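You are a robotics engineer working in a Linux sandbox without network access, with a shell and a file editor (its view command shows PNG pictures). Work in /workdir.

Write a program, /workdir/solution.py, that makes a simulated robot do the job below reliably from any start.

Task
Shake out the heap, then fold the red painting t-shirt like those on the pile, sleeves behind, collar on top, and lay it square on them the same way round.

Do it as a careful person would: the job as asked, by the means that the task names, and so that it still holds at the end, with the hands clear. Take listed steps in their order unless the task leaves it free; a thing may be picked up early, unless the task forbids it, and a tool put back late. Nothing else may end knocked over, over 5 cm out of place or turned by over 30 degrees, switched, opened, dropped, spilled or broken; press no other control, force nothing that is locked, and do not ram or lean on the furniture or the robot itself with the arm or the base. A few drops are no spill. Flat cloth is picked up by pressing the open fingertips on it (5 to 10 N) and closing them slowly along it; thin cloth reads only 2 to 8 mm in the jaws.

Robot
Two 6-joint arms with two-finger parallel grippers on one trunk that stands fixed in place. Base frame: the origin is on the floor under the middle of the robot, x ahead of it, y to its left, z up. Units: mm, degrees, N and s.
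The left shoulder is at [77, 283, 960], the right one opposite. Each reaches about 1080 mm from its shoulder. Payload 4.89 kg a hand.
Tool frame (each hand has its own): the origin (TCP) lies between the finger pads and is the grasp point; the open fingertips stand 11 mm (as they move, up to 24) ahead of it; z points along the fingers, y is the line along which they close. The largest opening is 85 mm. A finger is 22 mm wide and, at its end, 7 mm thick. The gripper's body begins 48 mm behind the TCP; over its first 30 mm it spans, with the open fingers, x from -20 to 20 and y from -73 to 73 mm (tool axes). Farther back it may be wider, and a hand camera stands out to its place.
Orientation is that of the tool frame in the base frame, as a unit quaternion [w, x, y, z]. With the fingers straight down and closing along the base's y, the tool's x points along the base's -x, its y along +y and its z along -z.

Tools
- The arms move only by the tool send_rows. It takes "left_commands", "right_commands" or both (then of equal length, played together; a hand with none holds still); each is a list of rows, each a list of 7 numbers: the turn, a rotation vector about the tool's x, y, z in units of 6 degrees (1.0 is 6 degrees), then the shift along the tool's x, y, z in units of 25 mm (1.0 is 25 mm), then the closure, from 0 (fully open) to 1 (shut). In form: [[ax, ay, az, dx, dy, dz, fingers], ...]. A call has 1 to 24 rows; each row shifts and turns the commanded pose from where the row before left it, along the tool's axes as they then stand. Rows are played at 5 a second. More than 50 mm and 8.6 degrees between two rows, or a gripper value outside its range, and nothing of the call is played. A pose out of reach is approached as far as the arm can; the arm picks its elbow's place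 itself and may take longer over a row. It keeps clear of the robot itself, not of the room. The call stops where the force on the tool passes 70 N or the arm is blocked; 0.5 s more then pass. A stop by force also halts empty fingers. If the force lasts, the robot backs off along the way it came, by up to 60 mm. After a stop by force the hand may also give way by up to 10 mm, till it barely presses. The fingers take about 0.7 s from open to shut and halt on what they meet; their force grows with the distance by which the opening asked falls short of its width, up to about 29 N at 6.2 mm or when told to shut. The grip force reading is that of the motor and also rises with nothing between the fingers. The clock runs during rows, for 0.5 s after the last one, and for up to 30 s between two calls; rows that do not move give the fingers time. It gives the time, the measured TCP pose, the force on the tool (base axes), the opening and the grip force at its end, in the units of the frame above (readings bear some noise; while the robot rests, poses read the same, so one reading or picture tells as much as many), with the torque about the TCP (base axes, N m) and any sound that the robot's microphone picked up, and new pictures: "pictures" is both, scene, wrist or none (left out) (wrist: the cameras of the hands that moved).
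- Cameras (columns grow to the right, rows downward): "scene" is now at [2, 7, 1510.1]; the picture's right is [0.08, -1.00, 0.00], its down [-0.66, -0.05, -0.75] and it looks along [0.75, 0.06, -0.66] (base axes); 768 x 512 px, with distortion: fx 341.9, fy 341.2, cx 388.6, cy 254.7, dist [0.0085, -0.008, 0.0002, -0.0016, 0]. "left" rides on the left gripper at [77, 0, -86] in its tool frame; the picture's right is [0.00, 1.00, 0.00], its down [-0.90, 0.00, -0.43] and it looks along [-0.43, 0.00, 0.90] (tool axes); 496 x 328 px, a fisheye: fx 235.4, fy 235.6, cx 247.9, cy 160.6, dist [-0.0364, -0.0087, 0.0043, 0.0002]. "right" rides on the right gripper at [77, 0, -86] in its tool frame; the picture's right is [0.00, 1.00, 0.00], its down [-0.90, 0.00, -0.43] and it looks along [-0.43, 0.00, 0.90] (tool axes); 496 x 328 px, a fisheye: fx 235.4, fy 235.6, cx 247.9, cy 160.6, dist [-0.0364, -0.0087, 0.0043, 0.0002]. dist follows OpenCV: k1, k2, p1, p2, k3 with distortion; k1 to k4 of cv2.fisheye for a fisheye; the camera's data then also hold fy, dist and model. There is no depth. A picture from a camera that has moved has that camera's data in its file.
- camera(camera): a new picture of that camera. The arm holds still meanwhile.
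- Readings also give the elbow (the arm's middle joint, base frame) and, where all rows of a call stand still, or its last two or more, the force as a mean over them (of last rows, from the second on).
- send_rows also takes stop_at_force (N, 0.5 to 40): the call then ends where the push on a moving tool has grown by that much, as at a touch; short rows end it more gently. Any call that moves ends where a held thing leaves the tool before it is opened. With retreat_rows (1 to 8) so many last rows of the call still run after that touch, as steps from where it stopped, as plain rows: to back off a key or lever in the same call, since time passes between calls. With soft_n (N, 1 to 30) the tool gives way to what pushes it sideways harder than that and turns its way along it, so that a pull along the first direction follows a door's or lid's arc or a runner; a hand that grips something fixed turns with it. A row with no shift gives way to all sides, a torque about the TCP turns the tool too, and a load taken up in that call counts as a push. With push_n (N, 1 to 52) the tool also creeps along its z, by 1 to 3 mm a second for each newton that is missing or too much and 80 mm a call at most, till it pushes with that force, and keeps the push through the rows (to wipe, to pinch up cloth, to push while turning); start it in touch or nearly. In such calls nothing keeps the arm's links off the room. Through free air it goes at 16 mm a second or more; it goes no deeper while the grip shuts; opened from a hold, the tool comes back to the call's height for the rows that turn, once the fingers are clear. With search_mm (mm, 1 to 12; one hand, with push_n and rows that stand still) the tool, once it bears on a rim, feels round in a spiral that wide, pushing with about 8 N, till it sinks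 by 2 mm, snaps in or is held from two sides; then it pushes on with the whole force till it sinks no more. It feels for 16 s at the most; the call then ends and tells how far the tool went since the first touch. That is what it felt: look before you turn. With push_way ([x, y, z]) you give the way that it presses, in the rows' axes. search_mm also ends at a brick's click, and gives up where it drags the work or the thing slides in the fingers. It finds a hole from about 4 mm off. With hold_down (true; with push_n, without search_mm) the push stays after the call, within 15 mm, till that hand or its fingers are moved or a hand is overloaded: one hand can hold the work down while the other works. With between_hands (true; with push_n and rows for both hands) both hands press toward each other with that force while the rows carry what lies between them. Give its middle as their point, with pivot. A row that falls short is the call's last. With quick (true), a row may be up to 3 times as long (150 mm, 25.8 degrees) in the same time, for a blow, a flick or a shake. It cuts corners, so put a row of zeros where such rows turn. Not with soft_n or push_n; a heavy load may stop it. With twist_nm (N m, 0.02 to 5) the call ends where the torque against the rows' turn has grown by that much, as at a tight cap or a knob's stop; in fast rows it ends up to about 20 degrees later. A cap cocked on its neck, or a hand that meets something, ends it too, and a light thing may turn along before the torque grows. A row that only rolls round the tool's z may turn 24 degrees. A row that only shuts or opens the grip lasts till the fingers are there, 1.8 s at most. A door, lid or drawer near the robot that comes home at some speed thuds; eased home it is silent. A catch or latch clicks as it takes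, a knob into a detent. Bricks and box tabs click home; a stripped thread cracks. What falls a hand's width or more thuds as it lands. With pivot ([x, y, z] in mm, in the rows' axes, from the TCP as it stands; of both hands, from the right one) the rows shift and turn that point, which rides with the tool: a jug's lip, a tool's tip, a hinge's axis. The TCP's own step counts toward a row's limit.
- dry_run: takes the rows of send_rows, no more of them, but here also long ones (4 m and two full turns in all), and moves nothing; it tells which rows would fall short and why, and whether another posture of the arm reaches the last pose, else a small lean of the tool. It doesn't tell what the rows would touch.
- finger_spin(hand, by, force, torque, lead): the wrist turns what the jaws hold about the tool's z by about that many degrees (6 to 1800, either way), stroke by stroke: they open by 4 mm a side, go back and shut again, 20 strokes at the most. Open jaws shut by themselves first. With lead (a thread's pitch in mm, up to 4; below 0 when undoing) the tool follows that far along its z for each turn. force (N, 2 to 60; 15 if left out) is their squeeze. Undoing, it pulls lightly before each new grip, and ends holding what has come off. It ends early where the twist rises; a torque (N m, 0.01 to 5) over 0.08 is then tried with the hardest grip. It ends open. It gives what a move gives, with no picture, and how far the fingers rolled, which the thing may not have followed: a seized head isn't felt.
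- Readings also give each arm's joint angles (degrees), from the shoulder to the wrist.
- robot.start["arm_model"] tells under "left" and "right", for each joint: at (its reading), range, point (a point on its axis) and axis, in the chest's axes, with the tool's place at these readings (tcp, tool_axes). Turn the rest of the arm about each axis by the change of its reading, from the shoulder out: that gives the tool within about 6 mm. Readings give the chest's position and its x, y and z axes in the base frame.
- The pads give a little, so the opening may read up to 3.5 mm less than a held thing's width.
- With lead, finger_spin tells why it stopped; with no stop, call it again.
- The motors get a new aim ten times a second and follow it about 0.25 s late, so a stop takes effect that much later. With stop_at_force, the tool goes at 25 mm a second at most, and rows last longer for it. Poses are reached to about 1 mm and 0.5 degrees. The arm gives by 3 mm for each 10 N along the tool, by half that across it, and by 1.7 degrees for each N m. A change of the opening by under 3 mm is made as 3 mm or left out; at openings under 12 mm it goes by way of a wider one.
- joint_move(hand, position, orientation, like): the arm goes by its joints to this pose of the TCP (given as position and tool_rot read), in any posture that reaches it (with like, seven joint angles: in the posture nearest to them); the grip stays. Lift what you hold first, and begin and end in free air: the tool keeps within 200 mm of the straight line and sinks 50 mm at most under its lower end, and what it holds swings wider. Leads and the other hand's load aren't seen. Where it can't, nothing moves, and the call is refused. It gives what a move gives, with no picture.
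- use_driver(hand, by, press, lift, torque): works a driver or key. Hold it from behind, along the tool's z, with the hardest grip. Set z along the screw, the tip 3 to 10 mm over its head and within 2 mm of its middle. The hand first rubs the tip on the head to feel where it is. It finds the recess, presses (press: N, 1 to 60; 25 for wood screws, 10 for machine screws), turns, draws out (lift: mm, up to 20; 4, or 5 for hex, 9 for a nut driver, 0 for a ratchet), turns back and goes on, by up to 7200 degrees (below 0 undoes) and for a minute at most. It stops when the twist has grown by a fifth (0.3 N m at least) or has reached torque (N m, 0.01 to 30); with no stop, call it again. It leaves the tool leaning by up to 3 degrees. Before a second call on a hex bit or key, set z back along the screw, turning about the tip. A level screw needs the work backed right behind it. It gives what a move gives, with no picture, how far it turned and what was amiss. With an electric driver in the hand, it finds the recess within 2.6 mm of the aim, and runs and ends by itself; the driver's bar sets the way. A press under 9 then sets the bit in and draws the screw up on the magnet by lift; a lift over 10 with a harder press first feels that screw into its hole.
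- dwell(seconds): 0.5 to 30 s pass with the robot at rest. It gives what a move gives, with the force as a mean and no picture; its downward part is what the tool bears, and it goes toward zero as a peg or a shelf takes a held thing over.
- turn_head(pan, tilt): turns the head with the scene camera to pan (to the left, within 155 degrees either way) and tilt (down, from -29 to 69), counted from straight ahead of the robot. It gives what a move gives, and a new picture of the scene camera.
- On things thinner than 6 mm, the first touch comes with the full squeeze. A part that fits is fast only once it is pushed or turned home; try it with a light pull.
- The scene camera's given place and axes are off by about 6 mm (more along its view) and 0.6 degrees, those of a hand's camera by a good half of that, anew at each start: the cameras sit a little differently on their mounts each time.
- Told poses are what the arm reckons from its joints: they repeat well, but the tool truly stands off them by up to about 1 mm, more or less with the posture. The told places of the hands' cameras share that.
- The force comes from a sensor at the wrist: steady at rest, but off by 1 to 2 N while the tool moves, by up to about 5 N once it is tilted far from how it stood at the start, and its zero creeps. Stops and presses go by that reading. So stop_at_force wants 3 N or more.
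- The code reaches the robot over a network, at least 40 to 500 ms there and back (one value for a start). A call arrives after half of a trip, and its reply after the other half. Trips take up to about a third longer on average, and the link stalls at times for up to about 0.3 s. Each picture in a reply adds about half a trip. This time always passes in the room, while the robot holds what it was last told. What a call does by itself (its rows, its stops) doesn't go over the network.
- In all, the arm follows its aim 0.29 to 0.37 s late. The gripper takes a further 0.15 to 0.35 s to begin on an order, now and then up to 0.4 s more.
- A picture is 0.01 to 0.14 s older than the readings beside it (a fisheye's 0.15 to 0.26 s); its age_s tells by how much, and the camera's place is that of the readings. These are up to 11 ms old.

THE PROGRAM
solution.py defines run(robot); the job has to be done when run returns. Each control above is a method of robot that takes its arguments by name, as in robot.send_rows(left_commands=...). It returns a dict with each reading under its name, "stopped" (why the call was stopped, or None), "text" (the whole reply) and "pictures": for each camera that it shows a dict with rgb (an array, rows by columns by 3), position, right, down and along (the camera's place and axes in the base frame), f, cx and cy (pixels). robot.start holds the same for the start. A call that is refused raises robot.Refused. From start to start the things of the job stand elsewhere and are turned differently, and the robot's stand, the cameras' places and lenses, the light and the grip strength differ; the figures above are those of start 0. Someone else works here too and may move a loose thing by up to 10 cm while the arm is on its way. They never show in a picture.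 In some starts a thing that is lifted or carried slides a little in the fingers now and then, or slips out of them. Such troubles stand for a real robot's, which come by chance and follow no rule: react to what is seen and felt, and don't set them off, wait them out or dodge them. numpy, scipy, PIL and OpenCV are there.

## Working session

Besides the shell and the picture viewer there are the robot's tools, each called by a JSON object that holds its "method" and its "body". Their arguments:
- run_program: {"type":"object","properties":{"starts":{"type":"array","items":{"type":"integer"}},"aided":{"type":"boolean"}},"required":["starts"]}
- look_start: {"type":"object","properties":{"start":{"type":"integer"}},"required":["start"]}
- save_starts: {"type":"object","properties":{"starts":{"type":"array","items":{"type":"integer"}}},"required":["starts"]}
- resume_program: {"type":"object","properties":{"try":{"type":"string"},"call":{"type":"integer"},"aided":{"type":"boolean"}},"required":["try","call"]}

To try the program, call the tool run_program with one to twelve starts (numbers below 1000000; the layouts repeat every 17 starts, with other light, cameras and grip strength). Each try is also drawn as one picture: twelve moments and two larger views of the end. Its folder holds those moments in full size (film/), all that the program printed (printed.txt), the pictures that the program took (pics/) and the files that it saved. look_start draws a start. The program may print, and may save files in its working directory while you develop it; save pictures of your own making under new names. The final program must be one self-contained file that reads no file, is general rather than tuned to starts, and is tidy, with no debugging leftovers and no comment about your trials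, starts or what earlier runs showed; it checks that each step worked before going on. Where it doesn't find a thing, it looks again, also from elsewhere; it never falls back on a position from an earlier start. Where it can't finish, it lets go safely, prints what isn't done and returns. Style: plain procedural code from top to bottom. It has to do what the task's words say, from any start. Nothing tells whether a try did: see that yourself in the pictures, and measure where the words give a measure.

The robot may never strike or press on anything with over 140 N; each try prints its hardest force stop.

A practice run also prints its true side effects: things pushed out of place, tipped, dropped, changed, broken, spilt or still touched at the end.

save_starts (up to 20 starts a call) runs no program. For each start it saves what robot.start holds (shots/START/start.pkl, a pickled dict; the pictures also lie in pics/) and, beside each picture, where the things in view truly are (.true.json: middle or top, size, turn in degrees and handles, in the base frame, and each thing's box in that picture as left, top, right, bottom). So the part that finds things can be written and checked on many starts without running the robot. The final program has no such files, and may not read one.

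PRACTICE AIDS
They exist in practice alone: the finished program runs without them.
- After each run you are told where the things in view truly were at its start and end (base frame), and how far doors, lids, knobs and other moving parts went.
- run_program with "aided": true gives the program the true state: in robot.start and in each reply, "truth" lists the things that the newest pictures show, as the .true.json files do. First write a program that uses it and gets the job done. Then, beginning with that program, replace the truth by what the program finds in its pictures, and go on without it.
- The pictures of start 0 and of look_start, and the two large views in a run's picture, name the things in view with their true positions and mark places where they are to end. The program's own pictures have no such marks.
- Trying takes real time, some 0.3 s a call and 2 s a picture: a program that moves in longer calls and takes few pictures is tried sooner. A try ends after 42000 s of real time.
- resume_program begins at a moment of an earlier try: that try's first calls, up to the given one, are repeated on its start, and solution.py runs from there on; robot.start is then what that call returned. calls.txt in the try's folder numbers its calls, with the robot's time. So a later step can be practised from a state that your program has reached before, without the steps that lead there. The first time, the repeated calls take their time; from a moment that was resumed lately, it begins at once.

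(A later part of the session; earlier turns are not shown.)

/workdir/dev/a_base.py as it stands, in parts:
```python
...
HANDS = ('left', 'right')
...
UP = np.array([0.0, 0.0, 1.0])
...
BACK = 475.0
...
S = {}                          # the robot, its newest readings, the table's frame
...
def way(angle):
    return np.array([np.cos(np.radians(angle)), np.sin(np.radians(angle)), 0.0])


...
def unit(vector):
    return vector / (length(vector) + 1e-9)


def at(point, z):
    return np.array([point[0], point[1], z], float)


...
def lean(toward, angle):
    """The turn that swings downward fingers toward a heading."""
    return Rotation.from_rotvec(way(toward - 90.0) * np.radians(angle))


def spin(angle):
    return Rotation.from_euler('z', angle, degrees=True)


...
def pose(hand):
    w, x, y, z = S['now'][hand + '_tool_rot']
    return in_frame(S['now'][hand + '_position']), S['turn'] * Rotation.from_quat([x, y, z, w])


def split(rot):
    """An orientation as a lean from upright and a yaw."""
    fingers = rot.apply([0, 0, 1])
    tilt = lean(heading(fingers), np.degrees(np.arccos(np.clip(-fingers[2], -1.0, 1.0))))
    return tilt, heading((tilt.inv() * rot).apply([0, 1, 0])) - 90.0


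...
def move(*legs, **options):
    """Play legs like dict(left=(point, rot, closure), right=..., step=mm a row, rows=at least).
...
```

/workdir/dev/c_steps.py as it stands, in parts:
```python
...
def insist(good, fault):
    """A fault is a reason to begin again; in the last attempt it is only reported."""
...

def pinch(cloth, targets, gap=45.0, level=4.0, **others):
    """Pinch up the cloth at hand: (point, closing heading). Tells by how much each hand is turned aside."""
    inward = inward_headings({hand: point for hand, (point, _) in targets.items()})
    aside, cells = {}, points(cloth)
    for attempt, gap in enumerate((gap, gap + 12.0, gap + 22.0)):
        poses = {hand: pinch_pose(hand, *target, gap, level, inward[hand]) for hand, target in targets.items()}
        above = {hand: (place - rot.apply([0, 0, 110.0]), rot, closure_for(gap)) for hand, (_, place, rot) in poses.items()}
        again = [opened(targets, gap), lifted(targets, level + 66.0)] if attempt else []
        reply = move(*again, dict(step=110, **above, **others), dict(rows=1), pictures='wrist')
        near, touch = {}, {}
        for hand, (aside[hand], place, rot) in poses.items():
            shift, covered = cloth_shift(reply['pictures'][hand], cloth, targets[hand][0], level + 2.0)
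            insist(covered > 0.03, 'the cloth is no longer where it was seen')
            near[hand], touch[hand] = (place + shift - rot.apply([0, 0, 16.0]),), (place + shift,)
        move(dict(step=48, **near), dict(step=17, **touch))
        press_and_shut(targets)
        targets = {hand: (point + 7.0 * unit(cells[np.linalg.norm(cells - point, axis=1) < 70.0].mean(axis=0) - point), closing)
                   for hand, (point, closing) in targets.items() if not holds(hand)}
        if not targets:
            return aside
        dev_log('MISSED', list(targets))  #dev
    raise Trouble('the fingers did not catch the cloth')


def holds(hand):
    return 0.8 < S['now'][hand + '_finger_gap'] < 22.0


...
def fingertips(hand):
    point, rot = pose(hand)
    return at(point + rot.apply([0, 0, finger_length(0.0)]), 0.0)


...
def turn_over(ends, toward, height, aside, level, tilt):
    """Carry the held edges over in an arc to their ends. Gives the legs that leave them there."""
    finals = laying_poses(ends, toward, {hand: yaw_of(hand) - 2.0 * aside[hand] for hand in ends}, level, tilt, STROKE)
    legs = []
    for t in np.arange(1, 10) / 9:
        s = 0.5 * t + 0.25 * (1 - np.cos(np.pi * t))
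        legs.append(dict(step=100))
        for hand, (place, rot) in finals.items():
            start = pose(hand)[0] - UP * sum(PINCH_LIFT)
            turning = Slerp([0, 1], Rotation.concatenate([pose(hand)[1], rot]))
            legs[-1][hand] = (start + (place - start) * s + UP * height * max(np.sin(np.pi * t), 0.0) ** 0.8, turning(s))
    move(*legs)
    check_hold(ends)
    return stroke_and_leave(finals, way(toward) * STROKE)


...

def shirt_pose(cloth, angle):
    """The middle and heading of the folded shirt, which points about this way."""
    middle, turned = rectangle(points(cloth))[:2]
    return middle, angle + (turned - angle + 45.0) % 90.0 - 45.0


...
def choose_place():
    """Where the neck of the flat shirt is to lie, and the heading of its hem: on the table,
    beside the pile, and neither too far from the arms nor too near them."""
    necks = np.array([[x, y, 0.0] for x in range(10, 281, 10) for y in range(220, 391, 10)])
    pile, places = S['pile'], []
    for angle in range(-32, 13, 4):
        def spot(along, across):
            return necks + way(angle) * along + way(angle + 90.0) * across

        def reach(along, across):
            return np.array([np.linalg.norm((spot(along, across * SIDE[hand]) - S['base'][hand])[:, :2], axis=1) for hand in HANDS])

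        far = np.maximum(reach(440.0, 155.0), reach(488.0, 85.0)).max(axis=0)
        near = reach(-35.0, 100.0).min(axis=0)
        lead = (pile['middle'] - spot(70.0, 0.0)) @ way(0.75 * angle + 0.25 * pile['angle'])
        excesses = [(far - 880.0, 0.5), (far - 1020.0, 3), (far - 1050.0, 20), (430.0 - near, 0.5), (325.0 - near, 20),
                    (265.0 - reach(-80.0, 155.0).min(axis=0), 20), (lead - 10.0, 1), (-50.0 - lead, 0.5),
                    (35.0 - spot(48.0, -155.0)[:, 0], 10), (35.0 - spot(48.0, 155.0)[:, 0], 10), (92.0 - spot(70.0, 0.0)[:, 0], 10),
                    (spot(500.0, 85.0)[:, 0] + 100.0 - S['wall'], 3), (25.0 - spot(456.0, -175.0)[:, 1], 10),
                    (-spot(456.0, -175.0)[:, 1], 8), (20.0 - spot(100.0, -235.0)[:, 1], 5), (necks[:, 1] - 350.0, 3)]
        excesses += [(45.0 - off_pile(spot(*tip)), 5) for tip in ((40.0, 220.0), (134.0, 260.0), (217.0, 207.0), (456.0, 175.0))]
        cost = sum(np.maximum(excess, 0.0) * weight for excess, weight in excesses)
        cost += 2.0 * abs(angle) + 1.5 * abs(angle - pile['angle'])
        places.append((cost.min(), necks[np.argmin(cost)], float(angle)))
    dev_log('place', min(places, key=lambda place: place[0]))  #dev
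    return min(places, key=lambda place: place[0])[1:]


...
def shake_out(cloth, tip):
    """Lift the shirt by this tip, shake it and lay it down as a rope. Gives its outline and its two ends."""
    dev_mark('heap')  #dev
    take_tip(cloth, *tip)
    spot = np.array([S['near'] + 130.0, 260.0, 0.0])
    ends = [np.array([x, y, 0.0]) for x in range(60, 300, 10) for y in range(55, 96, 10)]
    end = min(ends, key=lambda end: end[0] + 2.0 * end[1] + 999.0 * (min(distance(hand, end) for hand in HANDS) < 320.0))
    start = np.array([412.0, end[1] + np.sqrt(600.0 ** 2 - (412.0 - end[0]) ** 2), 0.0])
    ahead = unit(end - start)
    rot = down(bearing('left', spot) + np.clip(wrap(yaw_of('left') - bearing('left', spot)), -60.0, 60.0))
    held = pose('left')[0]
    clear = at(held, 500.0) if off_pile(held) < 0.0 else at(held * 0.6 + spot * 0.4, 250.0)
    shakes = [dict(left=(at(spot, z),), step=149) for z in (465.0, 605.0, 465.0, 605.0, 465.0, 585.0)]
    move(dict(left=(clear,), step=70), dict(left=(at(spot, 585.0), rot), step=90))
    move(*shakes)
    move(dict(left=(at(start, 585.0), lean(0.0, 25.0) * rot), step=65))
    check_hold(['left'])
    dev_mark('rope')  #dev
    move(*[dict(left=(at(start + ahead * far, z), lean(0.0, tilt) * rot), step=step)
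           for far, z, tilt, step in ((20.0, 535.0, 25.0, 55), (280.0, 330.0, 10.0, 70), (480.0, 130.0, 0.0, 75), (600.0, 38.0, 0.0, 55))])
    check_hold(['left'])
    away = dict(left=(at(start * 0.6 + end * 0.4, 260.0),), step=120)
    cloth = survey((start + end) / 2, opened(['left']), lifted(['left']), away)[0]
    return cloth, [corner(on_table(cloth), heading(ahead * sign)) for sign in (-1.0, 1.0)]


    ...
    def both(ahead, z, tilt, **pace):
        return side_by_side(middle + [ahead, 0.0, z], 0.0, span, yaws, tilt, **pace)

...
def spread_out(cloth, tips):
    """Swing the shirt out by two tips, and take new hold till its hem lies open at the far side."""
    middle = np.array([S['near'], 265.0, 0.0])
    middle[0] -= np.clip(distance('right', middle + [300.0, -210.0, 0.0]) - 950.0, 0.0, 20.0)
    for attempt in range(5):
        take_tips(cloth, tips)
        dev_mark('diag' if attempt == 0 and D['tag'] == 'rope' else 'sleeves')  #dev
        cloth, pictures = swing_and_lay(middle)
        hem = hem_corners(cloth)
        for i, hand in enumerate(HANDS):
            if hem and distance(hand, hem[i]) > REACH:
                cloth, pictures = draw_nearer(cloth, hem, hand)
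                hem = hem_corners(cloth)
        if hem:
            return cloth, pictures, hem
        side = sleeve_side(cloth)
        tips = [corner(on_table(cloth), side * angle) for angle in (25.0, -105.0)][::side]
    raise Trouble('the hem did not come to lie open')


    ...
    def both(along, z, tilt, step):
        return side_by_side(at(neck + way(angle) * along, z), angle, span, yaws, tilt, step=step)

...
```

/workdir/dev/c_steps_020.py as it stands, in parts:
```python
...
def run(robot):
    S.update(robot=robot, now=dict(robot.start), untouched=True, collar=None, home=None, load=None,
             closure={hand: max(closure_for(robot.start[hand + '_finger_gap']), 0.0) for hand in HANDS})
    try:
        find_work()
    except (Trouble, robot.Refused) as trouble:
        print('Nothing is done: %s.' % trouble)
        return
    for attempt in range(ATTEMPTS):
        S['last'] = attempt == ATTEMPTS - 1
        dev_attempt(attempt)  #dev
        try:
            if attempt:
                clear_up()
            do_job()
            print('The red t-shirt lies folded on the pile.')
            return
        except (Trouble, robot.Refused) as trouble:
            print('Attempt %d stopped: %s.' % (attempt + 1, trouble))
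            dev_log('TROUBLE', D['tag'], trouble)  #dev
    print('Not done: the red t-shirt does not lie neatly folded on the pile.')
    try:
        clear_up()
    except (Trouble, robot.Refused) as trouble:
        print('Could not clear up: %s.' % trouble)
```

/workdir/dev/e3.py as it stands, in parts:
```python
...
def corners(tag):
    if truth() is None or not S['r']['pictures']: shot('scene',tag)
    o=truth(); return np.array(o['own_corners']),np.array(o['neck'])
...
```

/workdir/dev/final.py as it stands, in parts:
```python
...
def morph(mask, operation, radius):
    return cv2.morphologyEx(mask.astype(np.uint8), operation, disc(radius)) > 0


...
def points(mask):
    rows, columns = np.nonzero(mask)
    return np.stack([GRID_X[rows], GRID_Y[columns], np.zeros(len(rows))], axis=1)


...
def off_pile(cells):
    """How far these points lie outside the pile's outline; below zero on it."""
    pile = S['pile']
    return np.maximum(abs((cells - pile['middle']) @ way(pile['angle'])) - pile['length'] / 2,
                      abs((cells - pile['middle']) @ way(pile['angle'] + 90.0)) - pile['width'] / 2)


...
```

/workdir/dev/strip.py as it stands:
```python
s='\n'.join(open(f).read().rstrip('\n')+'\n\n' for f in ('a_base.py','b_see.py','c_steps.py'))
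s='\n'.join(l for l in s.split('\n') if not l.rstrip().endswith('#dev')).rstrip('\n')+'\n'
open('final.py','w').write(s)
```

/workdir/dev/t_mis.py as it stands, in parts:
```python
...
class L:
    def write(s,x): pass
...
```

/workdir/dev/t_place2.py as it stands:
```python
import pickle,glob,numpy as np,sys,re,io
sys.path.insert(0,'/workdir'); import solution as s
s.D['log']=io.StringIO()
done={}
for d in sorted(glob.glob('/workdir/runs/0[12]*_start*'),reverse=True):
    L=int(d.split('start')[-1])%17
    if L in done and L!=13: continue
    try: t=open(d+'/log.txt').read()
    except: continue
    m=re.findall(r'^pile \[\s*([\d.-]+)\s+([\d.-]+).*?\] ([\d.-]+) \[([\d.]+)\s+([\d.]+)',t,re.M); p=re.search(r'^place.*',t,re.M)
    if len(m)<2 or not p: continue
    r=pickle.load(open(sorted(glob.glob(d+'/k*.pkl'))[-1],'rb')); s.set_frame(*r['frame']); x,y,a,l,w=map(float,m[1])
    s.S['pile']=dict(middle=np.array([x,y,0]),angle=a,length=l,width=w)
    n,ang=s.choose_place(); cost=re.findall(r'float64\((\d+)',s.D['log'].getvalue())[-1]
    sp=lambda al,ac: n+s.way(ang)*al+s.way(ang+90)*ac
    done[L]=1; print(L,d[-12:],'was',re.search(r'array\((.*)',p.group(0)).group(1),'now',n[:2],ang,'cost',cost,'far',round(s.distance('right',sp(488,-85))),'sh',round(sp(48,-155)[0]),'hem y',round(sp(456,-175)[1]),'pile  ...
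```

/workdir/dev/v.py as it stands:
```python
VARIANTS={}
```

```bash
cd /workdir/dev; for f in a_base.py b_see.py c_steps.py; do grep -v '#dev$' $f | awk -v f=$f 'length>120 {print f": "$0}'; done
```

```text
a_base.py:         count = max([leg.get('rows', 1)] + [rows_needed(hand, paths[hand][-1], goals[hand], step, turn) for hand in hands])
a_base.py:     move(dict(left=(at(point, guess + 150.0), rot, closure_for(20.0)), step=110), dict(left=(at(point, guess + 55.0),), step=40))
b_see.py:     count, patches = cv2.connectedComponents(cv2.morphologyEx(top.astype(np.uint8), cv2.MORPH_OPEN, np.ones((5, 5), np.uint8)))
b_see.py:     """The top shirt of the pile: middle, heading of the collar (and if that shows clearly), length and width; or None."""
b_see.py:     alike = morph(pile, cv2.MORPH_DILATE, 90.0) & (view.max(axis=2) > 20) & (np.hypot(red - tint[0], yellow - tint[1]) < 0.25)
b_see.py:     """The left and right corner of the cloth's far edge, and how far out and left of that edge's middle its cells lie."""
c_steps.py:     for spot in (S['shirt'] + [40.0, 0.0, 0.0], at([250.0, 250.0], 0.0), at([250.0, 650.0], 0.0), at([500.0, 400.0], 0.0)):
c_steps.py:         above = {hand: (place - rot.apply([0, 0, 110.0]), rot, closure_for(gap)) for hand, (_, place, rot) in poses.items()}
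c_steps.py:         targets = {hand: (point + 7.0 * unit(cells[np.linalg.norm(cells - point, axis=1) < 70.0].mean(axis=0) - point), closing)
c_steps.py:     return dict(**pace, **{hand: (middle + way(angle + 90.0) * SIDE[hand] * span / 2, lean(angle, tilt) * down(yaws[hand]))
c_steps.py:             dict(step=45, **{hand: (place + stroke - rot.apply([0, 0, 85.0]),) for hand, (place, rot) in poses.items()})]
c_steps.py:             legs[-1][hand] = (start + (place - start) * s + UP * height * max(np.sin(np.pi * t), 0.0) ** 0.8, turning(s))
c_steps.py:     knots = np.array([start[0], start[0] + way(start[1] + toward) * size / 3, end[0] - way(end[1] + toward) * size / 3, end[0]])
c_steps.py:     S['pile'].update(middle=pile['middle'], angle=S['pile']['angle'] + (pile['angle'] - S['pile']['angle'] + 45.0) % 90.0 - 45.0)
c_steps.py:         far, aside = (abs(across), -along * np.sign(across)) if toward % 180.0 else (abs(along), across * np.sign(along))
c_steps.py:             return np.array([np.linalg.norm((spot(along, across * SIDE[hand]) - S['base'][hand])[:, :2], axis=1) for hand in HANDS])
c_steps.py:                     (35.0 - spot(48.0, -155.0)[:, 0], 10), (35.0 - spot(48.0, 155.0)[:, 0], 10), (92.0 - spot(70.0, 0.0)[:, 0], 10),
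c_steps.py:         excesses += [(45.0 - off_pile(spot(*tip)), 5) for tip in ((40.0, 220.0), (134.0, 260.0), (217.0, 207.0), (456.0, 175.0))]
c_steps.py:     pinch(cloth, {hand: (tip - way(angle) * 24.0, angle + 90.0) for hand, (tip, angle) in zip(HANDS, tips)}, gap=50.0, level=5.0)
c_steps.py:     end = min(ends, key=lambda end: end[0] + 2.0 * end[1] + 999.0 * (min(distance(hand, end) for hand in HANDS) < 320.0))
c_steps.py:            for far, z, tilt, step in ((20.0, 535.0, 25.0, 55), (280.0, 330.0, 10.0, 70), (480.0, 130.0, 0.0, 75), (600.0, 38.0, 0.0, 55))])
c_steps.py:     move(both(out - 285.0, top, 0.0, rows=2, **fast), dict(rows=1), both(out, top + 10.0, 30.0, rows=2, **fast), dict(rows=2),
c_steps.py:          both(out - 50.0, 297.0, 25.0, **fast), both(out * 0.55, 175.0, 16.0, **fast), both(out * 0.25, 80.0, 8.0, **fast),
c_steps.py:     pinch(cloth, {hand: (point - across * SIDE[hand] * 20.0 - way(outward) * 13.0, outward) for hand, point in zip(HANDS, hem)})
c_steps.py:     shakes = [both(2.5 * askew - 80.0, z, -askew, step) for z, step in ((530.0, 70), (430.0, 149), (550.0, 149), (430.0, 149), (530.0, 149))]
c_steps.py:         end = neck + ahead * (size - 22.0) + outward * (2 * fold + 10.0 - np.median(slices[-12:, 1] - slices[-12:, 2]) / 2)
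c_steps.py:         return np.sum(np.maximum(reaches - 870.0, 0.0) + 10.0 * np.maximum(310.0 - reaches, 0.0) + 0.1 * abs(reaches - 600.0))
c_steps.py:     insist(size > BACK - 40.0 and abs(width - pile_size()[1]) < 27.0 and np.max(bulge[:24]) < 18.0 and np.max(bulge) < 30.0,
c_steps.py:         corners[hand] = origin + left * across + ahead * (np.percentile(cells[abs(cells @ left - across) < 12.0] @ ahead, 1.0) + inset)
c_steps.py:     insist(np.all(abs([size, sides.sum()] - pile_size()) < 26.0 + slack), 'the folded shirt is not the size of those on the pile')
c_steps.py:     insist(np.all(abs(slices[:, 1:]) < sides + 15.0 + slack / 2) and cloth.sum() * CELL ** 2 > 0.86 * size * sides.sum(),
c_steps.py:     ends = {hand: fingertips(hand) + ahead * (far - 2 * (point - origin) @ ahead) + left * SIDE[hand] * 4.0 for hand, point in grips.items()}
c_steps.py:     pinch(cloth, {hand: (point, angle) for hand, point in near_corners(cloth, shape, 20.0).items()}, gap=55.0, level=12.0)
c_steps.py:     ends = {hand: middle + spin(last - angle).apply(fingertips(hand) - packet + way(angle + 90.0) * SIDE[hand] * 6.0) for hand in HANDS}
c_steps.py:             aside = spin(course - angle).apply(pose(hand)[0] - start) * (1 - t) + spin(course - last).apply(place - end) * t
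c_steps.py:     insist(np.max(abs(offset)) + abs(turn) < 20.0 and pile_showing(picture, cloth) < 1200.0, 'the shirt does not lie square on the pile')
c_steps.py:         move(dict(left=(at(pose('left')[0], 480.0), rot), step=70), dict(left=(at(spot - [50.0, 0.0, 0.0], 480.0),), step=70))
c_steps.py:     S.update(robot=robot, now=dict(robot.start), untouched=True, pile=None, collar=None, home=None, away=False, load=None,
```

```bash
cd /workdir/dev; cp final.py final_before_wrap.py; cat > wrap.py <<'E'
def brk(line,marks):
    out=[]; cur=line; pre=''
    for m in marks:
        i=cur.index(m); head=cur[:i].rstrip(); out.append(head)
        stack=[]
        for l in out:
            q=None
            for j,c in enumerate(l):
                if q: q=None if c==q else q
                elif c in '\'"': q=c
                elif c in '([{': stack.append(j)
                elif c in ')]}': stack.pop()
        assert stack,line
        cur=' '*(stack[-1]+1)+cur[i:]
    return '\n'.join(out+[cur])
def edit(name,breaks,reps):
    s=open(name).read()
    for a,b in reps:
        assert s.count(a)==1,a
        s=s.replace(a,b)
    L=s.split('\n')
    for key,*marks in breaks:
        idx=[i for i,l in enumerate(L) if key in l and len(l)>120 and '\n' not in l and not l.endswith('#dev')]
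        assert len(idx)==1,(key,idx)
        L[idx[0]]=brk(L[idx[0]],marks)
    open(name,'w').write('\n'.join(L))
edit('a_base.py',[("count = max([leg","+ [rows_needed"),("guess + 150.0","dict(left=(at(point, guess + 55")],[])
edit('b_see.py',[],[
("""    count, patches = cv2.connectedComponents(cv2.morphologyEx(top.astype(np.uint8), cv2.MORPH_OPEN, np.ones((5, 5), np.uint8)))
""","""    top = cv2.morphologyEx(top.astype(np.uint8), cv2.MORPH_OPEN, np.ones((5, 5), np.uint8))
    count, patches = cv2.connectedComponents(top)
"""),
("The top shirt of the pile: middle, heading of the collar (and if that shows clearly), length and width; or None.","The pile's top shirt: middle, heading of the collar (and if that shows clearly), length and width; or None."),
("""    alike = morph(pile, cv2.MORPH_DILATE, 90.0) & (view.max(axis=2) > 20) & (np.hypot(red - tint[0], yellow - tint[1]) < 0.25)
""","""    alike = (view.max(axis=2) > 20) & (np.hypot(red - tint[0], yellow - tint[1]) < 0.25)
    alike &= morph(pile, cv2.MORPH_DILATE, 90.0)
"""),
("The left and right corner of the cloth's far edge, and how far out and left of that edge's middle its cells lie.","The left and right corner of the cloth's far edge, and how far out and left of its middle the cells lie."),
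])
edit('c_steps.py',[
("above = {hand:","for hand, (_,"),
("return dict(**pace","lean(angle, tilt)"),
("dict(step=45, **{hand: (place + stroke","for hand, (place"),
("knots = np.array","end[0] - way"),
("return np.array([np.linalg.norm((spot","for hand in HANDS"),
("(35.0 - spot(48.0, -155.0)","(92.0 -"),
("excesses += [","for tip in"),
("pinch(cloth, {hand: (tip - way(angle) * 24.0","gap=50.0"),
("end = min(ends","+ 999.0"),
("pinch(cloth, {hand: (point - across","for hand, point in"),
("shakes = [both(2.5","for z, step"),
("return np.sum(np.maximum(reaches","+ 0.1 *"),
("insist(size > BACK","and np.max(bulge[:24])"),
("insist(np.all(abs([size","'the folded"),
("insist(np.all(abs(slices[:, 1:])","and cloth.sum()"),
("ends = {hand: fingertips(hand) + ahead","for hand, point"),
("pinch(cloth, {hand: (point, angle) for","gap=55.0"),
("ends = {hand: middle + spin","for hand in HANDS"),
("insist(np.max(abs(offset))","'the shirt does"),
("move(dict(left=(at(pose('left')[0], 480.0)","dict(left=(at(spot -"),
],[
("""    for spot in (S['shirt'] + [40.0, 0.0, 0.0], at([250.0, 250.0], 0.0), at([250.0, 650.0], 0.0), at([500.0, 400.0], 0.0)):
""","""    for spot in np.array([S['shirt'] + [40.0, 0.0, 0.0], [250.0, 250.0, 0.0], [250.0, 650.0, 0.0], [500.0, 400.0, 0.0]]):
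""".replace("[250.0, 250.0, 0.0], [250.0, 650.0, 0.0], [500.0, 400.0, 0.0]","[250, 250, 0], [250, 650, 0], [500, 400, 0]")),
("""        targets = {hand: (point + 7.0 * unit(cells[np.linalg.norm(cells - point, axis=1) < 70.0].mean(axis=0) - point), closing)
                   for hand, (point, closing) in targets.items() if not holds(hand)}
""","""        targets = {hand: (point + 7.0 * into_cloth(cloth, point), closing)
                   for hand, (point, closing) in targets.items() if not holds(hand)}
"""),
("""    aside, cells = {}, points(cloth)
""","""    aside = {}
"""),
("""def pinch(cloth, targets,""","""def into_cloth(cloth, point):
    \"\"\"The way from this point, near an edge, toward more cloth.\"\"\"
    cells = points(cloth)
    return unit(cells[np.linalg.norm(cells - point, axis=1) < 70.0].mean(axis=0) - point)


def pinch(cloth, targets,"""),
("""        legs.append(dict(step=100))
""","""        arch = UP * height * max(np.sin(np.pi * t), 0.0) ** 0.8
        legs.append(dict(step=100))
"""),
("(start + (place - start) * s + UP * height * max(np.sin(np.pi * t), 0.0) ** 0.8, turning(s))","(start + (place - start) * s + arch, turning(s))"),
("""    S['pile'].update(middle=pile['middle'], angle=S['pile']['angle'] + (pile['angle'] - S['pile']['angle'] + 45.0) % 90.0 - 45.0)
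""","""    S['pile'].update(middle=pile['middle'], angle=nearest_quarter(pile['angle'], S['pile']['angle']))
"""),
("""    return middle, angle + (turned - angle + 45.0) % 90.0 - 45.0
""","""    return middle, nearest_quarter(turned, angle)
"""),
("""def shirt_pose(cloth, angle):""","""def nearest_quarter(angle, expected):
    \"\"\"This heading, turned by quarter turns to lie nearest to the expected one.\"\"\"
    return expected + (angle - expected + 45.0) % 90.0 - 45.0


def shirt_pose(cloth, angle):"""),
("""        far, aside = (abs(across), -along * np.sign(across)) if toward % 180.0 else (abs(along), across * np.sign(along))
""","""        far, aside = off @ way(now[1] + turn / 2 + toward), off @ way(now[1] + turn / 2 + toward + 90.0)
"""),
("""    move(*[dict(left=(at(start + ahead * far, z), lean(0.0, tilt) * rot), step=step)
           for far, z, tilt, step in ((20.0, 535.0, 25.0, 55), (280.0, 330.0, 10.0, 70), (480.0, 130.0, 0.0, 75), (600.0, 38.0, 0.0, 55))])
""","""    descent = (20.0, 535.0, 25.0, 55), (280.0, 330.0, 10.0, 70), (480.0, 130.0, 0.0, 75), (600.0, 38.0, 0.0, 55)
    move(*[dict(left=(at(start + ahead * far, z), lean(0.0, tilt) * rot), step=step) for far, z, tilt, step in descent])
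"""),
("""    move(both(out - 285.0, top, 0.0, rows=2, **fast), dict(rows=1), both(out, top + 10.0, 30.0, rows=2, **fast), dict(rows=2),
         both(out - 50.0, 297.0, 25.0, **fast), both(out * 0.55, 175.0, 16.0, **fast), both(out * 0.25, 80.0, 8.0, **fast),
         both(0.0, 34.0, 0.0, step=35))
""","""    move(both(out - 285.0, top, 0.0, rows=2, **fast), dict(rows=1),
         both(out, top + 10.0, 30.0, rows=2, **fast), dict(rows=2),
         both(out - 50.0, 297.0, 25.0, **fast), both(out * 0.55, 175.0, 16.0, **fast),
         both(out * 0.25, 80.0, 8.0, **fast), both(0.0, 34.0, 0.0, step=35))
"""),
("""        end = neck + ahead * (size - 22.0) + outward * (2 * fold + 10.0 - np.median(slices[-12:, 1] - slices[-12:, 2]) / 2)
""","""        span = np.median(slices[-12:, 1] - slices[-12:, 2]) / 2
        end = neck + ahead * (size - 22.0) + outward * (2 * fold + 10.0 - span)
"""),
("""        corners[hand] = origin + left * across + ahead * (np.percentile(cells[abs(cells @ left - across) < 12.0] @ ahead, 1.0) + inset)
""","""        along = np.percentile(cells[abs(cells @ left - across) < 12.0] @ ahead, 1.0) + inset
        corners[hand] = origin + left * across + ahead * along
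"""),
("""            aside = spin(course - angle).apply(pose(hand)[0] - start) * (1 - t) + spin(course - last).apply(place - end) * t
""","""            aside = spin(course - angle).apply(pose(hand)[0] - start) * (1 - t)
            aside += spin(course - last).apply(place - end) * t
"""),
("""    S.update(robot=robot, now=dict(robot.start), untouched=True, pile=None, collar=None, home=None, away=False, load=None,
""","""    S.update(robot=robot, now=dict(robot.start), untouched=True, collar=None,
             pile=None, home=None, away=False, load=None,
"""),
])
E
./mk.sh a_base.py b_see.py c_steps.py z_dev.py v.py >/dev/null; timeout 280 python3 -u fake.py 13 16 5 2 > /tmp/before.txt 2>&1; python3 wrap.py && python3 strip.py && awk 'length>120' final.py; ./mk.sh a_base.py b_see.py c_steps.py z_dev.py v.py; timeout 280 python3 -u fake.py 13 16 5 2 > /tmp/after.txt 2>&1; diff /tmp/before.txt /tmp/after.txt && echo same; diff final_before_wrap.py final.py | grep '^>' | head -120
```

```text
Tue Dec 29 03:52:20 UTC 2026
sameTraceback (most recent call last):
  File "/workdir/dev/wrap.py", line 40, in <module>
    edit('c_steps.py',[
    ~~~~^^^^^^^^^^^^^^^
    ("above = {hand:","for hand, (_,"),
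    ^^^^^^^^^^^^^^^^^^^^^^^^^^^^^^^^^^^
    ...<86 lines>...
    """),
    ^^^^^
    ])
    ^^
  File "/workdir/dev/wrap.py", line 25, in edit
    L[idx[0]]=brk(L[idx[0]],marks)
              ~~~^^^^^^^^^^^^^^^^^
  File "/workdir/dev/wrap.py", line 13, in brk
    assert stack,line
           ^^^^^
AssertionError:                     (35.0 - spot(48.0, -155.0)[:, 0], 10), (35.0 - spot(48.0, 155.0)[:, 0], 10), (92.0 - spot(70.0, 0.0)[:, 0], 10),
```

```bash
cd /workdir/dev; python3 - <<'E'
s=open('c_steps.py').read()
i=s.index("        excesses = [(far - 880.0"); j=s.index("        cost = sum(")
s=s[:i]+"""        shoulders = np.minimum(spot(48.0, -155.0)[:, 0], spot(48.0, 155.0)[:, 0])
        hem = spot(456.0, -175.0)[:, 1]
        excesses = [(far - 880.0, 0.5), (far - 1020.0, 3), (far - 1050.0, 20),   # too far from an arm
                    (430.0 - near, 0.5), (325.0 - near, 20), (265.0 - reach(-80.0, 155.0).min(axis=0), 20),   # too near
                    (lead - 10.0, 1), (-50.0 - lead, 0.5), (necks[:, 1] - 350.0, 3),   # awkward for sliding the pile
                    (35.0 - shoulders, 10), (92.0 - spot(70.0, 0.0)[:, 0], 10),   # over the near edge
                    (25.0 - hem, 10), (-hem, 8), (20.0 - spot(100.0, -235.0)[:, 1], 5),   # over the right edge
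                    (spot(500.0, 85.0)[:, 0] + 100.0 - S['wall'], 3)]   # close to the wall
        for tip in ((40.0, 220.0), (134.0, 260.0), (217.0, 207.0), (456.0, 175.0)):
            excesses.append((45.0 - off_pile(spot(*tip)), 5))   # close to the pile
"""+s[j:]
open('c_steps.py','w').write(s)
w=open('wrap.py').read()
i=w.index("edit('a_base.py'"); j=w.index("edit('c_steps.py'")
w=w[:i]+w[j:]
w=w.replace('("(35.0 - spot(48.0, -155.0)","(92.0 -"),\n','').replace('("excesses += [","for tip in"),\n','')
open('wrap2.py','w').write(w)
E
python3 wrap2.py && python3 strip.py && awk 'length>120' final.py; ./mk.sh a_base.py b_see.py c_steps.py z_dev.py v.py; timeout 280 python3 -u fake.py 13 16 5 2 > /tmp/after.txt 2>&1; diff /tmp/before.txt /tmp/after.txt && echo same; python3 t_place2.py | sort -n | cut -c1-90
```

```text
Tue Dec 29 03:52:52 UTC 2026
same
0 021_start136 was [ 50., 320.,   0.]), -16.0) now [ 50. 320.] -16.0 cost 118 far 985 sh 5
1 022_start137 was [150., 270.,   0.]), -8.0) now [150. 270.] -8.0 cost 131 far 986 sh 176
2 015_start104 was [110., 270.,   0.]), -4.0) now [110. 270.] -4.0 cost 87 far 723 sh 147 
3 021_start139 was [100., 270.,   0.]), -4.0) now [100. 270.] -4.0 cost 97 far 731 sh 137 
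4 020_start123 was [150., 260.,   0.]), 0.0) now [150. 260.] 0.0 cost 92 far 969 sh 198 he
5 022_start158 was [150., 270.,   0.]), -8.0) now [150. 270.] -8.0 cost 91 far 875 sh 176 
6 021_start142 was [ 30., 240.,   0.]), -4.0) now [ 30. 240.] -4.0 cost 349 far 574 sh 67 
7 015_start109 was [130., 270.,   0.]), -8.0) now [130. 270.] -8.0 cost 88 far 1005 sh 156
8 022_start161 was [190., 350.,   0.]), -20.0) now [190. 350.] -20.0 cost 237 far 897 sh 1
9 015_start111 was [160., 260.,   0.]), 0.0) now [170. 280.] 0.0 cost 119 far 873 sh 218 h
10 022_start231 was [ 30., 260.,   0.]), -8.0) now [ 30. 260.] -8.0 cost 169 far 996 sh 56
11 021_start147 was [ 50., 290.,   0.]), -12.0) now [ 50. 290.] -12.0 cost 334 far 1024 sh
12 020_start131 was [150., 290.,   0.]), -12.0) now [150. 290.] -12.0 cost 147 far 902 sh 
13 /011_start64 was [ 20., 330.,   0.]), -28.0) now [ 30. 370.] -32.0 cost 1571 far 1055 s
13 020_start132 was [ 20., 350.,   0.]), -28.0) now [ 40. 380.] -32.0 cost 1280 far 1052 s
13 020_start149 was [ 20., 350.,   0.]), -28.0) now [ 40. 380.] -32.0 cost 1203 far 1052 s
13 021_start166 was [ 40., 350.,   0.]), -24.0) now [ 50. 380.] -32.0 cost 1076 far 1050 s
13 021_start183 was [ 50., 350.,   0.]), -28.0) now [ 40. 360.] -32.0 cost 1465 far 1049 s
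13 021_start200 was [ 70., 350.,   0.]), -28.0) now [ 40. 390.] -32.0 cost 1065 far 1052 s
13 022_start217 was [ 40., 380.,   0.]), -32.0) now [ 40. 380.] -32.0 cost 1200 far 1050 s
13 022_start234 was [ 50., 370.,   0.]), -32.0) now [ 50. 370.] -32.0 cost 1243 far 1051 s
13 022_start251 was [ 30., 370.,   0.]), -32.0) now [ 30. 370.] -32.0 cost 1439 far 1048 s
13 022_start268 was [ 40., 380.,   0.]), -32.0) now [ 40. 380.] -32.0 cost 1237 far 1052 s
14 022_start150 was [130., 260.,   0.]), 0.0) now [130. 260.] 0.0 cost 65 far 928 sh 178 h
15 020_start134 was [130., 270.,   0.]), -8.0) now [130. 270.] -8.0 cost 107 far 1003 sh 1
16 022_start152 was [200., 350.,   0.]), -20.0) now [200. 350.] -20.0 cost 286 far 899 sh 
```

```bash
cd /workdir/dev; diff final_before_wrap.py final.py | grep '^>' | cut -c3-
```

```text
        count = max([leg.get('rows', 1)]
                    + [rows_needed(hand, paths[hand][-1], goals[hand], step, turn) for hand in hands])
    move(dict(left=(at(point, guess + 150.0), rot, closure_for(20.0)), step=110),
         dict(left=(at(point, guess + 55.0),), step=40))
    top = cv2.morphologyEx(top.astype(np.uint8), cv2.MORPH_OPEN, np.ones((5, 5), np.uint8))
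    count, patches = cv2.connectedComponents(top)
    """The pile's top shirt: middle, heading of the collar (and if that shows clearly), length and width; or None."""
    alike = (view.max(axis=2) > 20) & (np.hypot(red - tint[0], yellow - tint[1]) < 0.25)
    alike &= morph(pile, cv2.MORPH_DILATE, 90.0)
    """The left and right corner of the cloth's far edge, and how far out and left of its middle the cells lie."""
    for spot in np.array([S['shirt'] + [40.0, 0.0, 0.0], [250, 250, 0], [250, 650, 0], [500, 400, 0]]):
def into_cloth(cloth, point):
    """The way from this point, near an edge, toward more cloth."""
    cells = points(cloth)
    return unit(cells[np.linalg.norm(cells - point, axis=1) < 70.0].mean(axis=0) - point)


    aside = {}
        above = {hand: (place - rot.apply([0, 0, 110.0]), rot, closure_for(gap))
                 for hand, (_, place, rot) in poses.items()}
        targets = {hand: (point + 7.0 * into_cloth(cloth, point), closing)
    return dict(**pace, **{hand: (middle + way(angle + 90.0) * SIDE[hand] * span / 2,
                                  lean(angle, tilt) * down(yaws[hand]))
            dict(step=45, **{hand: (place + stroke - rot.apply([0, 0, 85.0]),)
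                             for hand, (place, rot) in poses.items()})]
        arch = UP * height * max(np.sin(np.pi * t), 0.0) ** 0.8
            legs[-1][hand] = (start + (place - start) * s + arch, turning(s))
    knots = np.array([start[0], start[0] + way(start[1] + toward) * size / 3,
                      end[0] - way(end[1] + toward) * size / 3, end[0]])
def nearest_quarter(angle, expected):
    """This heading, turned by quarter turns to lie nearest to the expected one."""
    return expected + (angle - expected + 45.0) % 90.0 - 45.0


    return middle, nearest_quarter(turned, angle)
    S['pile'].update(middle=pile['middle'], angle=nearest_quarter(pile['angle'], S['pile']['angle']))
        far, aside = off @ way(now[1] + turn / 2 + toward), off @ way(now[1] + turn / 2 + toward + 90.0)
            return np.array([np.linalg.norm((spot(along, across * SIDE[hand]) - S['base'][hand])[:, :2], axis=1)
                             for hand in HANDS])
        shoulders = np.minimum(spot(48.0, -155.0)[:, 0], spot(48.0, 155.0)[:, 0])
        hem = spot(456.0, -175.0)[:, 1]
        excesses = [(far - 880.0, 0.5), (far - 1020.0, 3), (far - 1050.0, 20),   # too far from an arm
                    (430.0 - near, 0.5), (325.0 - near, 20), (265.0 - reach(-80.0, 155.0).min(axis=0), 20),   # too near
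                    (lead - 10.0, 1), (-50.0 - lead, 0.5), (necks[:, 1] - 350.0, 3),   # awkward for sliding the pile
                    (35.0 - shoulders, 10), (92.0 - spot(70.0, 0.0)[:, 0], 10),   # over the near edge
                    (25.0 - hem, 10), (-hem, 8), (20.0 - spot(100.0, -235.0)[:, 1], 5),   # over the right edge
                    (spot(500.0, 85.0)[:, 0] + 100.0 - S['wall'], 3)]   # close to the wall
        for tip in ((40.0, 220.0), (134.0, 260.0), (217.0, 207.0), (456.0, 175.0)):
            excesses.append((45.0 - off_pile(spot(*tip)), 5))   # close to the pile
    pinch(cloth, {hand: (tip - way(angle) * 24.0, angle + 90.0) for hand, (tip, angle) in zip(HANDS, tips)},
          gap=50.0, level=5.0)
    end = min(ends, key=lambda end: end[0] + 2.0 * end[1]
              + 999.0 * (min(distance(hand, end) for hand in HANDS) < 320.0))
    descent = (20.0, 535.0, 25.0, 55), (280.0, 330.0, 10.0, 70), (480.0, 130.0, 0.0, 75), (600.0, 38.0, 0.0, 55)
    move(*[dict(left=(at(start + ahead * far, z), lean(0.0, tilt) * rot), step=step) for far, z, tilt, step in descent])
    move(both(out - 285.0, top, 0.0, rows=2, **fast), dict(rows=1),
         both(out, top + 10.0, 30.0, rows=2, **fast), dict(rows=2),
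         both(out - 50.0, 297.0, 25.0, **fast), both(out * 0.55, 175.0, 16.0, **fast),
         both(out * 0.25, 80.0, 8.0, **fast), both(0.0, 34.0, 0.0, step=35))
    pinch(cloth, {hand: (point - across * SIDE[hand] * 20.0 - way(outward) * 13.0, outward)
                  for hand, point in zip(HANDS, hem)})
    shakes = [both(2.5 * askew - 80.0, z, -askew, step)
              for z, step in ((530.0, 70), (430.0, 149), (550.0, 149), (430.0, 149), (530.0, 149))]
        span = np.median(slices[-12:, 1] - slices[-12:, 2]) / 2
        end = neck + ahead * (size - 22.0) + outward * (2 * fold + 10.0 - span)
        return np.sum(np.maximum(reaches - 870.0, 0.0) + 10.0 * np.maximum(310.0 - reaches, 0.0)
                      + 0.1 * abs(reaches - 600.0))
    insist(size > BACK - 40.0 and abs(width - pile_size()[1]) < 27.0
           and np.max(bulge[:24]) < 18.0 and np.max(bulge) < 30.0,
        along = np.percentile(cells[abs(cells @ left - across) < 12.0] @ ahead, 1.0) + inset
        corners[hand] = origin + left * across + ahead * along
    insist(np.all(abs([size, sides.sum()] - pile_size()) < 26.0 + slack),
           'the folded shirt is not the size of those on the pile')
    insist(np.all(abs(slices[:, 1:]) < sides + 15.0 + slack / 2)
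           and cloth.sum() * CELL ** 2 > 0.86 * size * sides.sum(),
    ends = {hand: fingertips(hand) + ahead * (far - 2 * (point - origin) @ ahead) + left * SIDE[hand] * 4.0
            for hand, point in grips.items()}
    pinch(cloth, {hand: (point, angle) for hand, point in near_corners(cloth, shape, 20.0).items()},
          gap=55.0, level=12.0)
    ends = {hand: middle + spin(last - angle).apply(fingertips(hand) - packet + way(angle + 90.0) * SIDE[hand] * 6.0)
            for hand in HANDS}
            aside = spin(course - angle).apply(pose(hand)[0] - start) * (1 - t)
            aside += spin(course - last).apply(place - end) * t
    insist(np.max(abs(offset)) + abs(turn) < 20.0 and pile_showing(picture, cloth) < 1200.0,
           'the shirt does not lie square on the pile')
        move(dict(left=(at(pose('left')[0], 480.0), rot), step=70),
             dict(left=(at(spot - [50.0, 0.0, 0.0], 480.0),), step=70))
    S.update(robot=robot, now=dict(robot.start), untouched=True, collar=None,
             pile=None, home=None, away=False, load=None,
```

```bash
cd /workdir/dev; ls ../runs/022_start268 | tail -5; tail -6 ../runs/022_start268/log.txt | cut -c1-220; grep -cE "^#" ../runs/022_start268/log.txt; grep -E "TROUBLE|would meet" ../runs/022_start268/log.txt | cut -c1-100; cp final.py ../solution.py; python3 -m py_compile ../solution.py; python3 - <<'E'
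import ast,builtins,re
src=open('/workdir/solution.py').read(); t=ast.parse(src)
defs=[n.name for n in t.body if isinstance(n,(ast.FunctionDef,ast.ClassDef))]
print('unused',[d for d in defs if len(re.findall(r'\b'+d+r'\b',src))<2])
import symtable
def walk(tb,g):
    for s in tb.get_symbols():
        if s.is_global() and s.is_referenced() and s.get_name() not in g and not hasattr(builtins,s.get_name()): print('undefined',tb.get_name(),s.get_name())
        if tb.get_type()=='function' and s.is_local() and not s.is_referenced() and s.get_name() not in('_','.0') and not any(s.get_name() in c.get_frees() for c in tb.get_children() if c.get_type()=='function'): print('unread',tb.get_name(),s.get_name())
    for c in tb.get_children(): walk(c,g)
tb=symtable.symtable(src,'s','exec'); walk(tb,{s.get_name() for s in tb.get_symbols() if s.is_assigned() or s.is_imported() or s.is_namespace()})
E
```

```text
k082_draw.pkl
log.txt
pics
printed.txt
solution.py
   T [[455, 199, 10], [391, 106, 11], [337, 126, 11], [418, 250, 11]] neck [478, 123, 4] open 0.33 top 35.0
   P [ 94. 327.  33.] -30
   P [103. 328.  12.] -32
shift 4.0 -6.0 0.013 0.6
shift 4.0 -6.0 0.022 0.61
#83 draw send3 real 6182 sim 220.4 l:[320, 308, 34] g55.1 f0.5 F[0, 0, 0] r:[226, 144, 35] g55.1 f0.1 F[2, 0, 1]  
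83
unused ['run']
unread handy_yaw closing
unread between turn
unread between tilts
unread move turn
unread from_above level
unread from_above dx
unread from_above dy
unread find_cloth level
unread lifted height
unread raised height
unread opened gap
unread survey middle
unread survey reply
unread press_and_shut still
unread pinch inward
unread let_go shift
unread side_by_side middle
unread side_by_side angle
unread side_by_side span
unread side_by_side yaws
unread side_by_side tilt
unread stroke_and_leave stroke
unread turn_over aside
unread outline middle
unread outline angle
unread outline along
unread outline across
unread reach along
unread reach across
unread shake_out ahead
unread spread_out attempt
unread lay_flat outward
unread fold_in_half left
unread lift_onto_pile packet
```

```bash
cd /workdir/dev; sed -i "s/for attempt in range(5):/for _ in range(5):/; s/'diag' if attempt == 0 and D\['tag'\] == 'rope'/'diag' if D['tag'] == 'rope'/" c_steps.py; python3 strip.py; cat ../runs/022_start268/printed.txt; ls -la --time-style=full-iso ../runs/022_start268 | grep -E "log|printed|k082|solution"; cat > t_push.py <<'E'
import re,glob,sys,numpy as np
rows=[]
for d in sorted(glob.glob('/workdir/runs/02[012]_start*')):
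    pr=ps=0
    for l in open(d+'/log.txt'):
        m=re.match(r'#(\d+) (\w+) (\w+) real (\d+) sim ([\d.]+) (.*)',l)
        if m:
            r,s=int(m[4]),float(m[5]); rows.append((r-pr,round(s-ps,1),d[-12:],m[1],m[2],m[3],m[6][:110])); pr,ps=r,s
for x in sorted(rows)[-8:]: print(x)
print()
P=[x for x in rows if x[5].endswith('P')]
for x in sorted(P,key=lambda x:x[1])[-8:]: print(x)
for t in sorted({x[4] for x in P}):
    a=np.array([x[:2] for x in P if x[4]==t]); print(t,len(a),'sim',np.percentile(a[:,1],[50,90,100]),'real',np.percentile(a[:,0],[50,90,100]))
E
python3 t_push.py; grep -E "^#8[0-3]|^pose" ../runs/022_start268/log.txt | tail -6 | cut -c1-160
```

```text
-rw-r--r--   1 agent agent  980119 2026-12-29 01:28:51.988218743 +0000 k082_draw.pkl
-rw-r--r--   1 agent agent   16934 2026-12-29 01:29:20.970289432 +0000 log.txt
-rw-r--r--   1 agent agent       0 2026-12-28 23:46:18.895406811 +0000 printed.txt
-rw-r--r--   1 agent agent   70990 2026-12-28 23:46:18.398005095 +0000 solution.py
(366, 6.0, '020_start123', '30', 'rope', 'send1P', 'l:[288, 411, 28] g15.2 f1.1 F[1, 0, 7] r:[44, 54, 33] g13.7 f3.0 F[-3, 1, 9]  ')
(368, 4.1, '022_start152', '84', 'laid', 'send12', 'l:[280, 256, 329] g85.1 f0.1 F[0, 1, 0] r:[289, -379, 271] g85.1 f0.0 F[-1, 0, 0]  ')
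(376, 3.6, '022_start251', '52', 'sleeves', 'send13', 'l:[16, 441, 34] g4.4 f5.6 F[0, 0, 1] r:[17, 91, 37] g6.8 f23.1 F[2, 1, 7]  ')
(386, 5.7, '020_start127', '21', 'rope', 'send1P', 'l:[255, 395, 28] g14.0 f0.0 F[1, 2, 8] r:[45, 44, 33] g16.5 f4.3 F[-1, 1, 8]  ')
(388, 3.2, '022_start137', '88', 'clear', 'send1P', 'l:[314, 303, 74] g15.1 f3.6 F[1, 1, 9] r:[192, -381, 270] g85.3 f0.0 F[0, 0, 0]  ')
(404, 3.5, '021_start141', '24', 'diag', 'send13', 'l:[75, 458, 35] g4.3 f7.4 F[1, 0, 0] r:[75, 71, 35] g6.5 f25.1 F[2, 0, 6]  ')
(406, 5.8, '022_start146', '21', 'rope', 'send1P', 'l:[296, 405, 29] g15.1 f1.3 F[1, 0, 8] r:[39, 65, 32] g13.5 f4.5 F[0, 1, 8]  ')
(422, 3.4, '021_start141', '23', 'diag', 'send8', 'l:[358, 456, 422] g4.3 f7.8 F[0, -1, 1] r:[360, 73, 422] g6.5 f25.7 F[0, 1, -1]  ')

(200, 6.0, '021_start139', '103', 'sleeves', 'send1P', 'l:[339, 394, 28] g12.8 f0.6 F[-1, 1, 8] r:[37, 78, 27] g14.7 f0.1 F[0, 0, 7]  ')
(237, 6.0, '021_start150', '67', 'half', 'send1P', 'l:[170, 340, 30] g13.3 f2.1 F[2, 0, 8] r:[168, 168, 30] g15.2 f0.3 F[0, -2, 8]  ')
(346, 6.0, '022_start150', '21', 'rope', 'send1P', 'l:[256, 418, 28] g12.5 f0.1 F[1, 0, 8] r:[43, 44, 33] g13.7 f4.7 F[-2, 2, 7]  ')
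(262, 6.0, '022_start150', '67', 'half', 'send1P', 'l:[142, 336, 30] g13.7 f1.7 F[1, -1, 8] r:[142, 173, 30] g15.2 f0.7 F[1, -1, 7]  ')
(290, 6.0, '022_start150', '125', 'rope', 'send1P', 'l:[370, 403, 26] g15.2 f0.0 F[-2, 0, 7] r:[60, 34, 28] g13.3 f2.1 F[1, -1, 8]  ')
(316, 6.1, '021_start152', '138', 'sleeves', 'send1P', 'l:[254, 318, 38] g15.6 f2.6 F[1, 0, 7] r:[174, 56, 26] g15.2 f0.2 F[-1, -2, 8]  ')
(330, 6.1, '022_start152', '126', 'rope', 'send1P', 'l:[326, 418, 26] g15.2 f0.1 F[1, 0, 8] r:[45, 43, 31] g16.5 f4.0 F[0, 1, 8]  ')
(161, 6.1, '022_start152', '154', 'sleeves', 'send1P', 'l:[153, 446, 28] g14.3 f0.0 F[1, -1, 7] r:[475, 267, 28] g14.1 f0.6 F[-1, -1, 9]  ')
clear 5 sim [3.2  3.64 3.8 ] real [191. 312. 388.]
diag 68 sim [2.6  4.37 5.9 ] real [127.  202.6 316. ]
draw 23 sim [2.5 3.  3.2] real [141. 188. 232.]
flat 3 sim [3.3  3.38 3.4 ] real [ 90.  159.6 177. ]
half 30 sim [2.55 5.34 6.  ] real [115.5 220.8 262. ]
heap 101 sim [2.6 3.3 5.8] real [111. 182. 348.]
hemL 34 sim [1.9 2.3 5.8] real [ 62.5 124.8 163. ]
hemR 34 sim [2.  2.5 3.7] real [ 69.  158.1 181. ]
rope 70 sim [2.7 5.7 6.1] real [138.5 198.6 406. ]
sleeveL 34 sim [1.7  2.24 2.5 ] real [ 68.  123.4 183. ]
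sleeveR 34 sim [1.8 2.3 3.2] real [ 74.5 195.5 210. ]
sleeves 97 sim [2.4  5.84 6.1 ] real [ 85.  194.8 318. ]
#80 fetch send13 real 6134 sim 213.9 l:[150, 429, 16] g85.3 f0.1 F[0, 1, 0] r:[-19, -574, 270] g85.3 f0.0 F[0, 0, 0]  
#81 fetch send8 real 6143 sim 216.3 l:[95, 268, 321] g85.3 f0.0 F[0, 0, -1] r:[-19, -574, 270] g85.3 f0.0 F[1, 0, 0]  
pose left [314. 312.] aside, lean (0.0, 9)
pose right [224. 157.] aside, lean (0.0, 21)
#82 draw send8 real 6153 sim 218.9 l:[324, 330, 143] g55.1 f0.0 F[-1, 0, 0] r:[203, 116, 135] g55.1 f0.2 F[1, 0, 1]  
#83 draw send3 real 6182 sim 220.4 l:[320, 308, 34] g55.1 f0.5 F[0, 0, 0] r:[226, 144, 35] g55.1 f0.1 F[2, 0, 1]  
```

```bash
cd /workdir/runs; ls -lad --time-style=full-iso 022_start268 022_start268/pics; ls -la --time-style=full-iso 022_start268/pics | tail -3; stat -c '%n %y %z' 022_start268/printed.txt 022_start268/solution.py; for d in 0*_start*; do [ -f $d/film.png ] || echo "$d $(grep -E '^#' $d/log.txt 2>/dev/null | tail -1 | cut -c1-110)"; done; nproc; uptime
```

```text
drwxr-xr-x 4 agent agent 4096 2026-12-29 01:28:51.983414320 +0000 022_start268
drwxr-xr-x 2 agent agent 4096 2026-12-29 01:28:51.968440269 +0000 022_start268/pics
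-rw-r--r-- 1 agent agent 226560 1970-01-01 00:00:00.000000000 +0000 109_left.png
-rw-r--r-- 1 agent agent    273 1970-01-01 00:00:00.000000000 +0000 109_right.json
-rw-r--r-- 1 agent agent 209230 1970-01-01 00:00:00.000000000 +0000 109_right.png
022_start268/printed.txt 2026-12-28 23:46:18.895406811 +0000 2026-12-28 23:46:18.895406811 +0000
022_start268/solution.py 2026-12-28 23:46:18.398005095 +0000 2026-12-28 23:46:18.398005095 +0000
002_start9 
012_start68 #16 rope send4 real 980 sim 43.1 l:[273, 366, 30] g50.0 f0.0 F[0, 0, 0] r:[26, 10, 30] g50.4 f0.3 F[0, -1, 1] 
012_start71 #16 rope send4 real 860 sim 42.0 l:[296, 350, 30] g50.4 f0.6 F[0, 0, 1] r:[29, 22, 32] g50.4 f0.2 F[0, 0, 2]  
012_start73 #16 rope send4 real 901 sim 41.8 l:[282, 351, 30] g50.1 f0.0 F[0, 0, 0] r:[25, 13, 30] g50.4 f0.6 F[0, 0, 2]  
012_start76 #16 rope send4 real 1009 sim 44.5 l:[267, 373, 29] g50.0 f0.0 F[0, 0, 0] r:[17, 20, 31] g50.4 f1.0 F[-1, 0, 4]
013_start101 #20 rope send1 real 1298 sim 49.2 l:[287, 370, 25] g50.5 f0.3 F[0, 0, 4] r:[44, 45, 29] g51.3 f2.5 F[-2, -1, 1
013_start85 #22 rope send1 real 1152 sim 43.3 l:[300, 385, 25] g50.8 f0.4 F[-1, 0, 6] r:[38, 43, 31] g51.4 f2.9 F[-2, 0, 1
013_start86 #22 rope send1 real 1412 sim 49.0 l:[304, 386, 25] g50.4 f0.7 F[-1, 0, 7] r:[27, 30, 28] g50.8 f1.1 F[-1, -1, 
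013_start98 #21 rope send1 real 1269 sim 45.5 l:[291, 372, 25] g50.8 f0.3 F[0, -1, 5] r:[35, 41, 30] g51.2 f2.4 F[-2, 0, 9
022_start268 #83 draw send3 real 6182 sim 220.4 l:[320, 308, 34] g55.1 f0.5 F[0, 0, 0] r:[226, 144, 35] g55.1 f0.1 F[2, 0, 
2
 03:53:48 up 1 day,  1:45,  0 users,  load average: 0.60, 0.61, 0.29
```

```bash
cd /workdir/dev; cp final.py ../solution.py; cp final.py sol_023.py; python3 -m py_compile ../solution.py; grep -c "" ../solution.py; grep -nE "dev|OPT|open\(" ../solution.py | head
```

```text
1367
```

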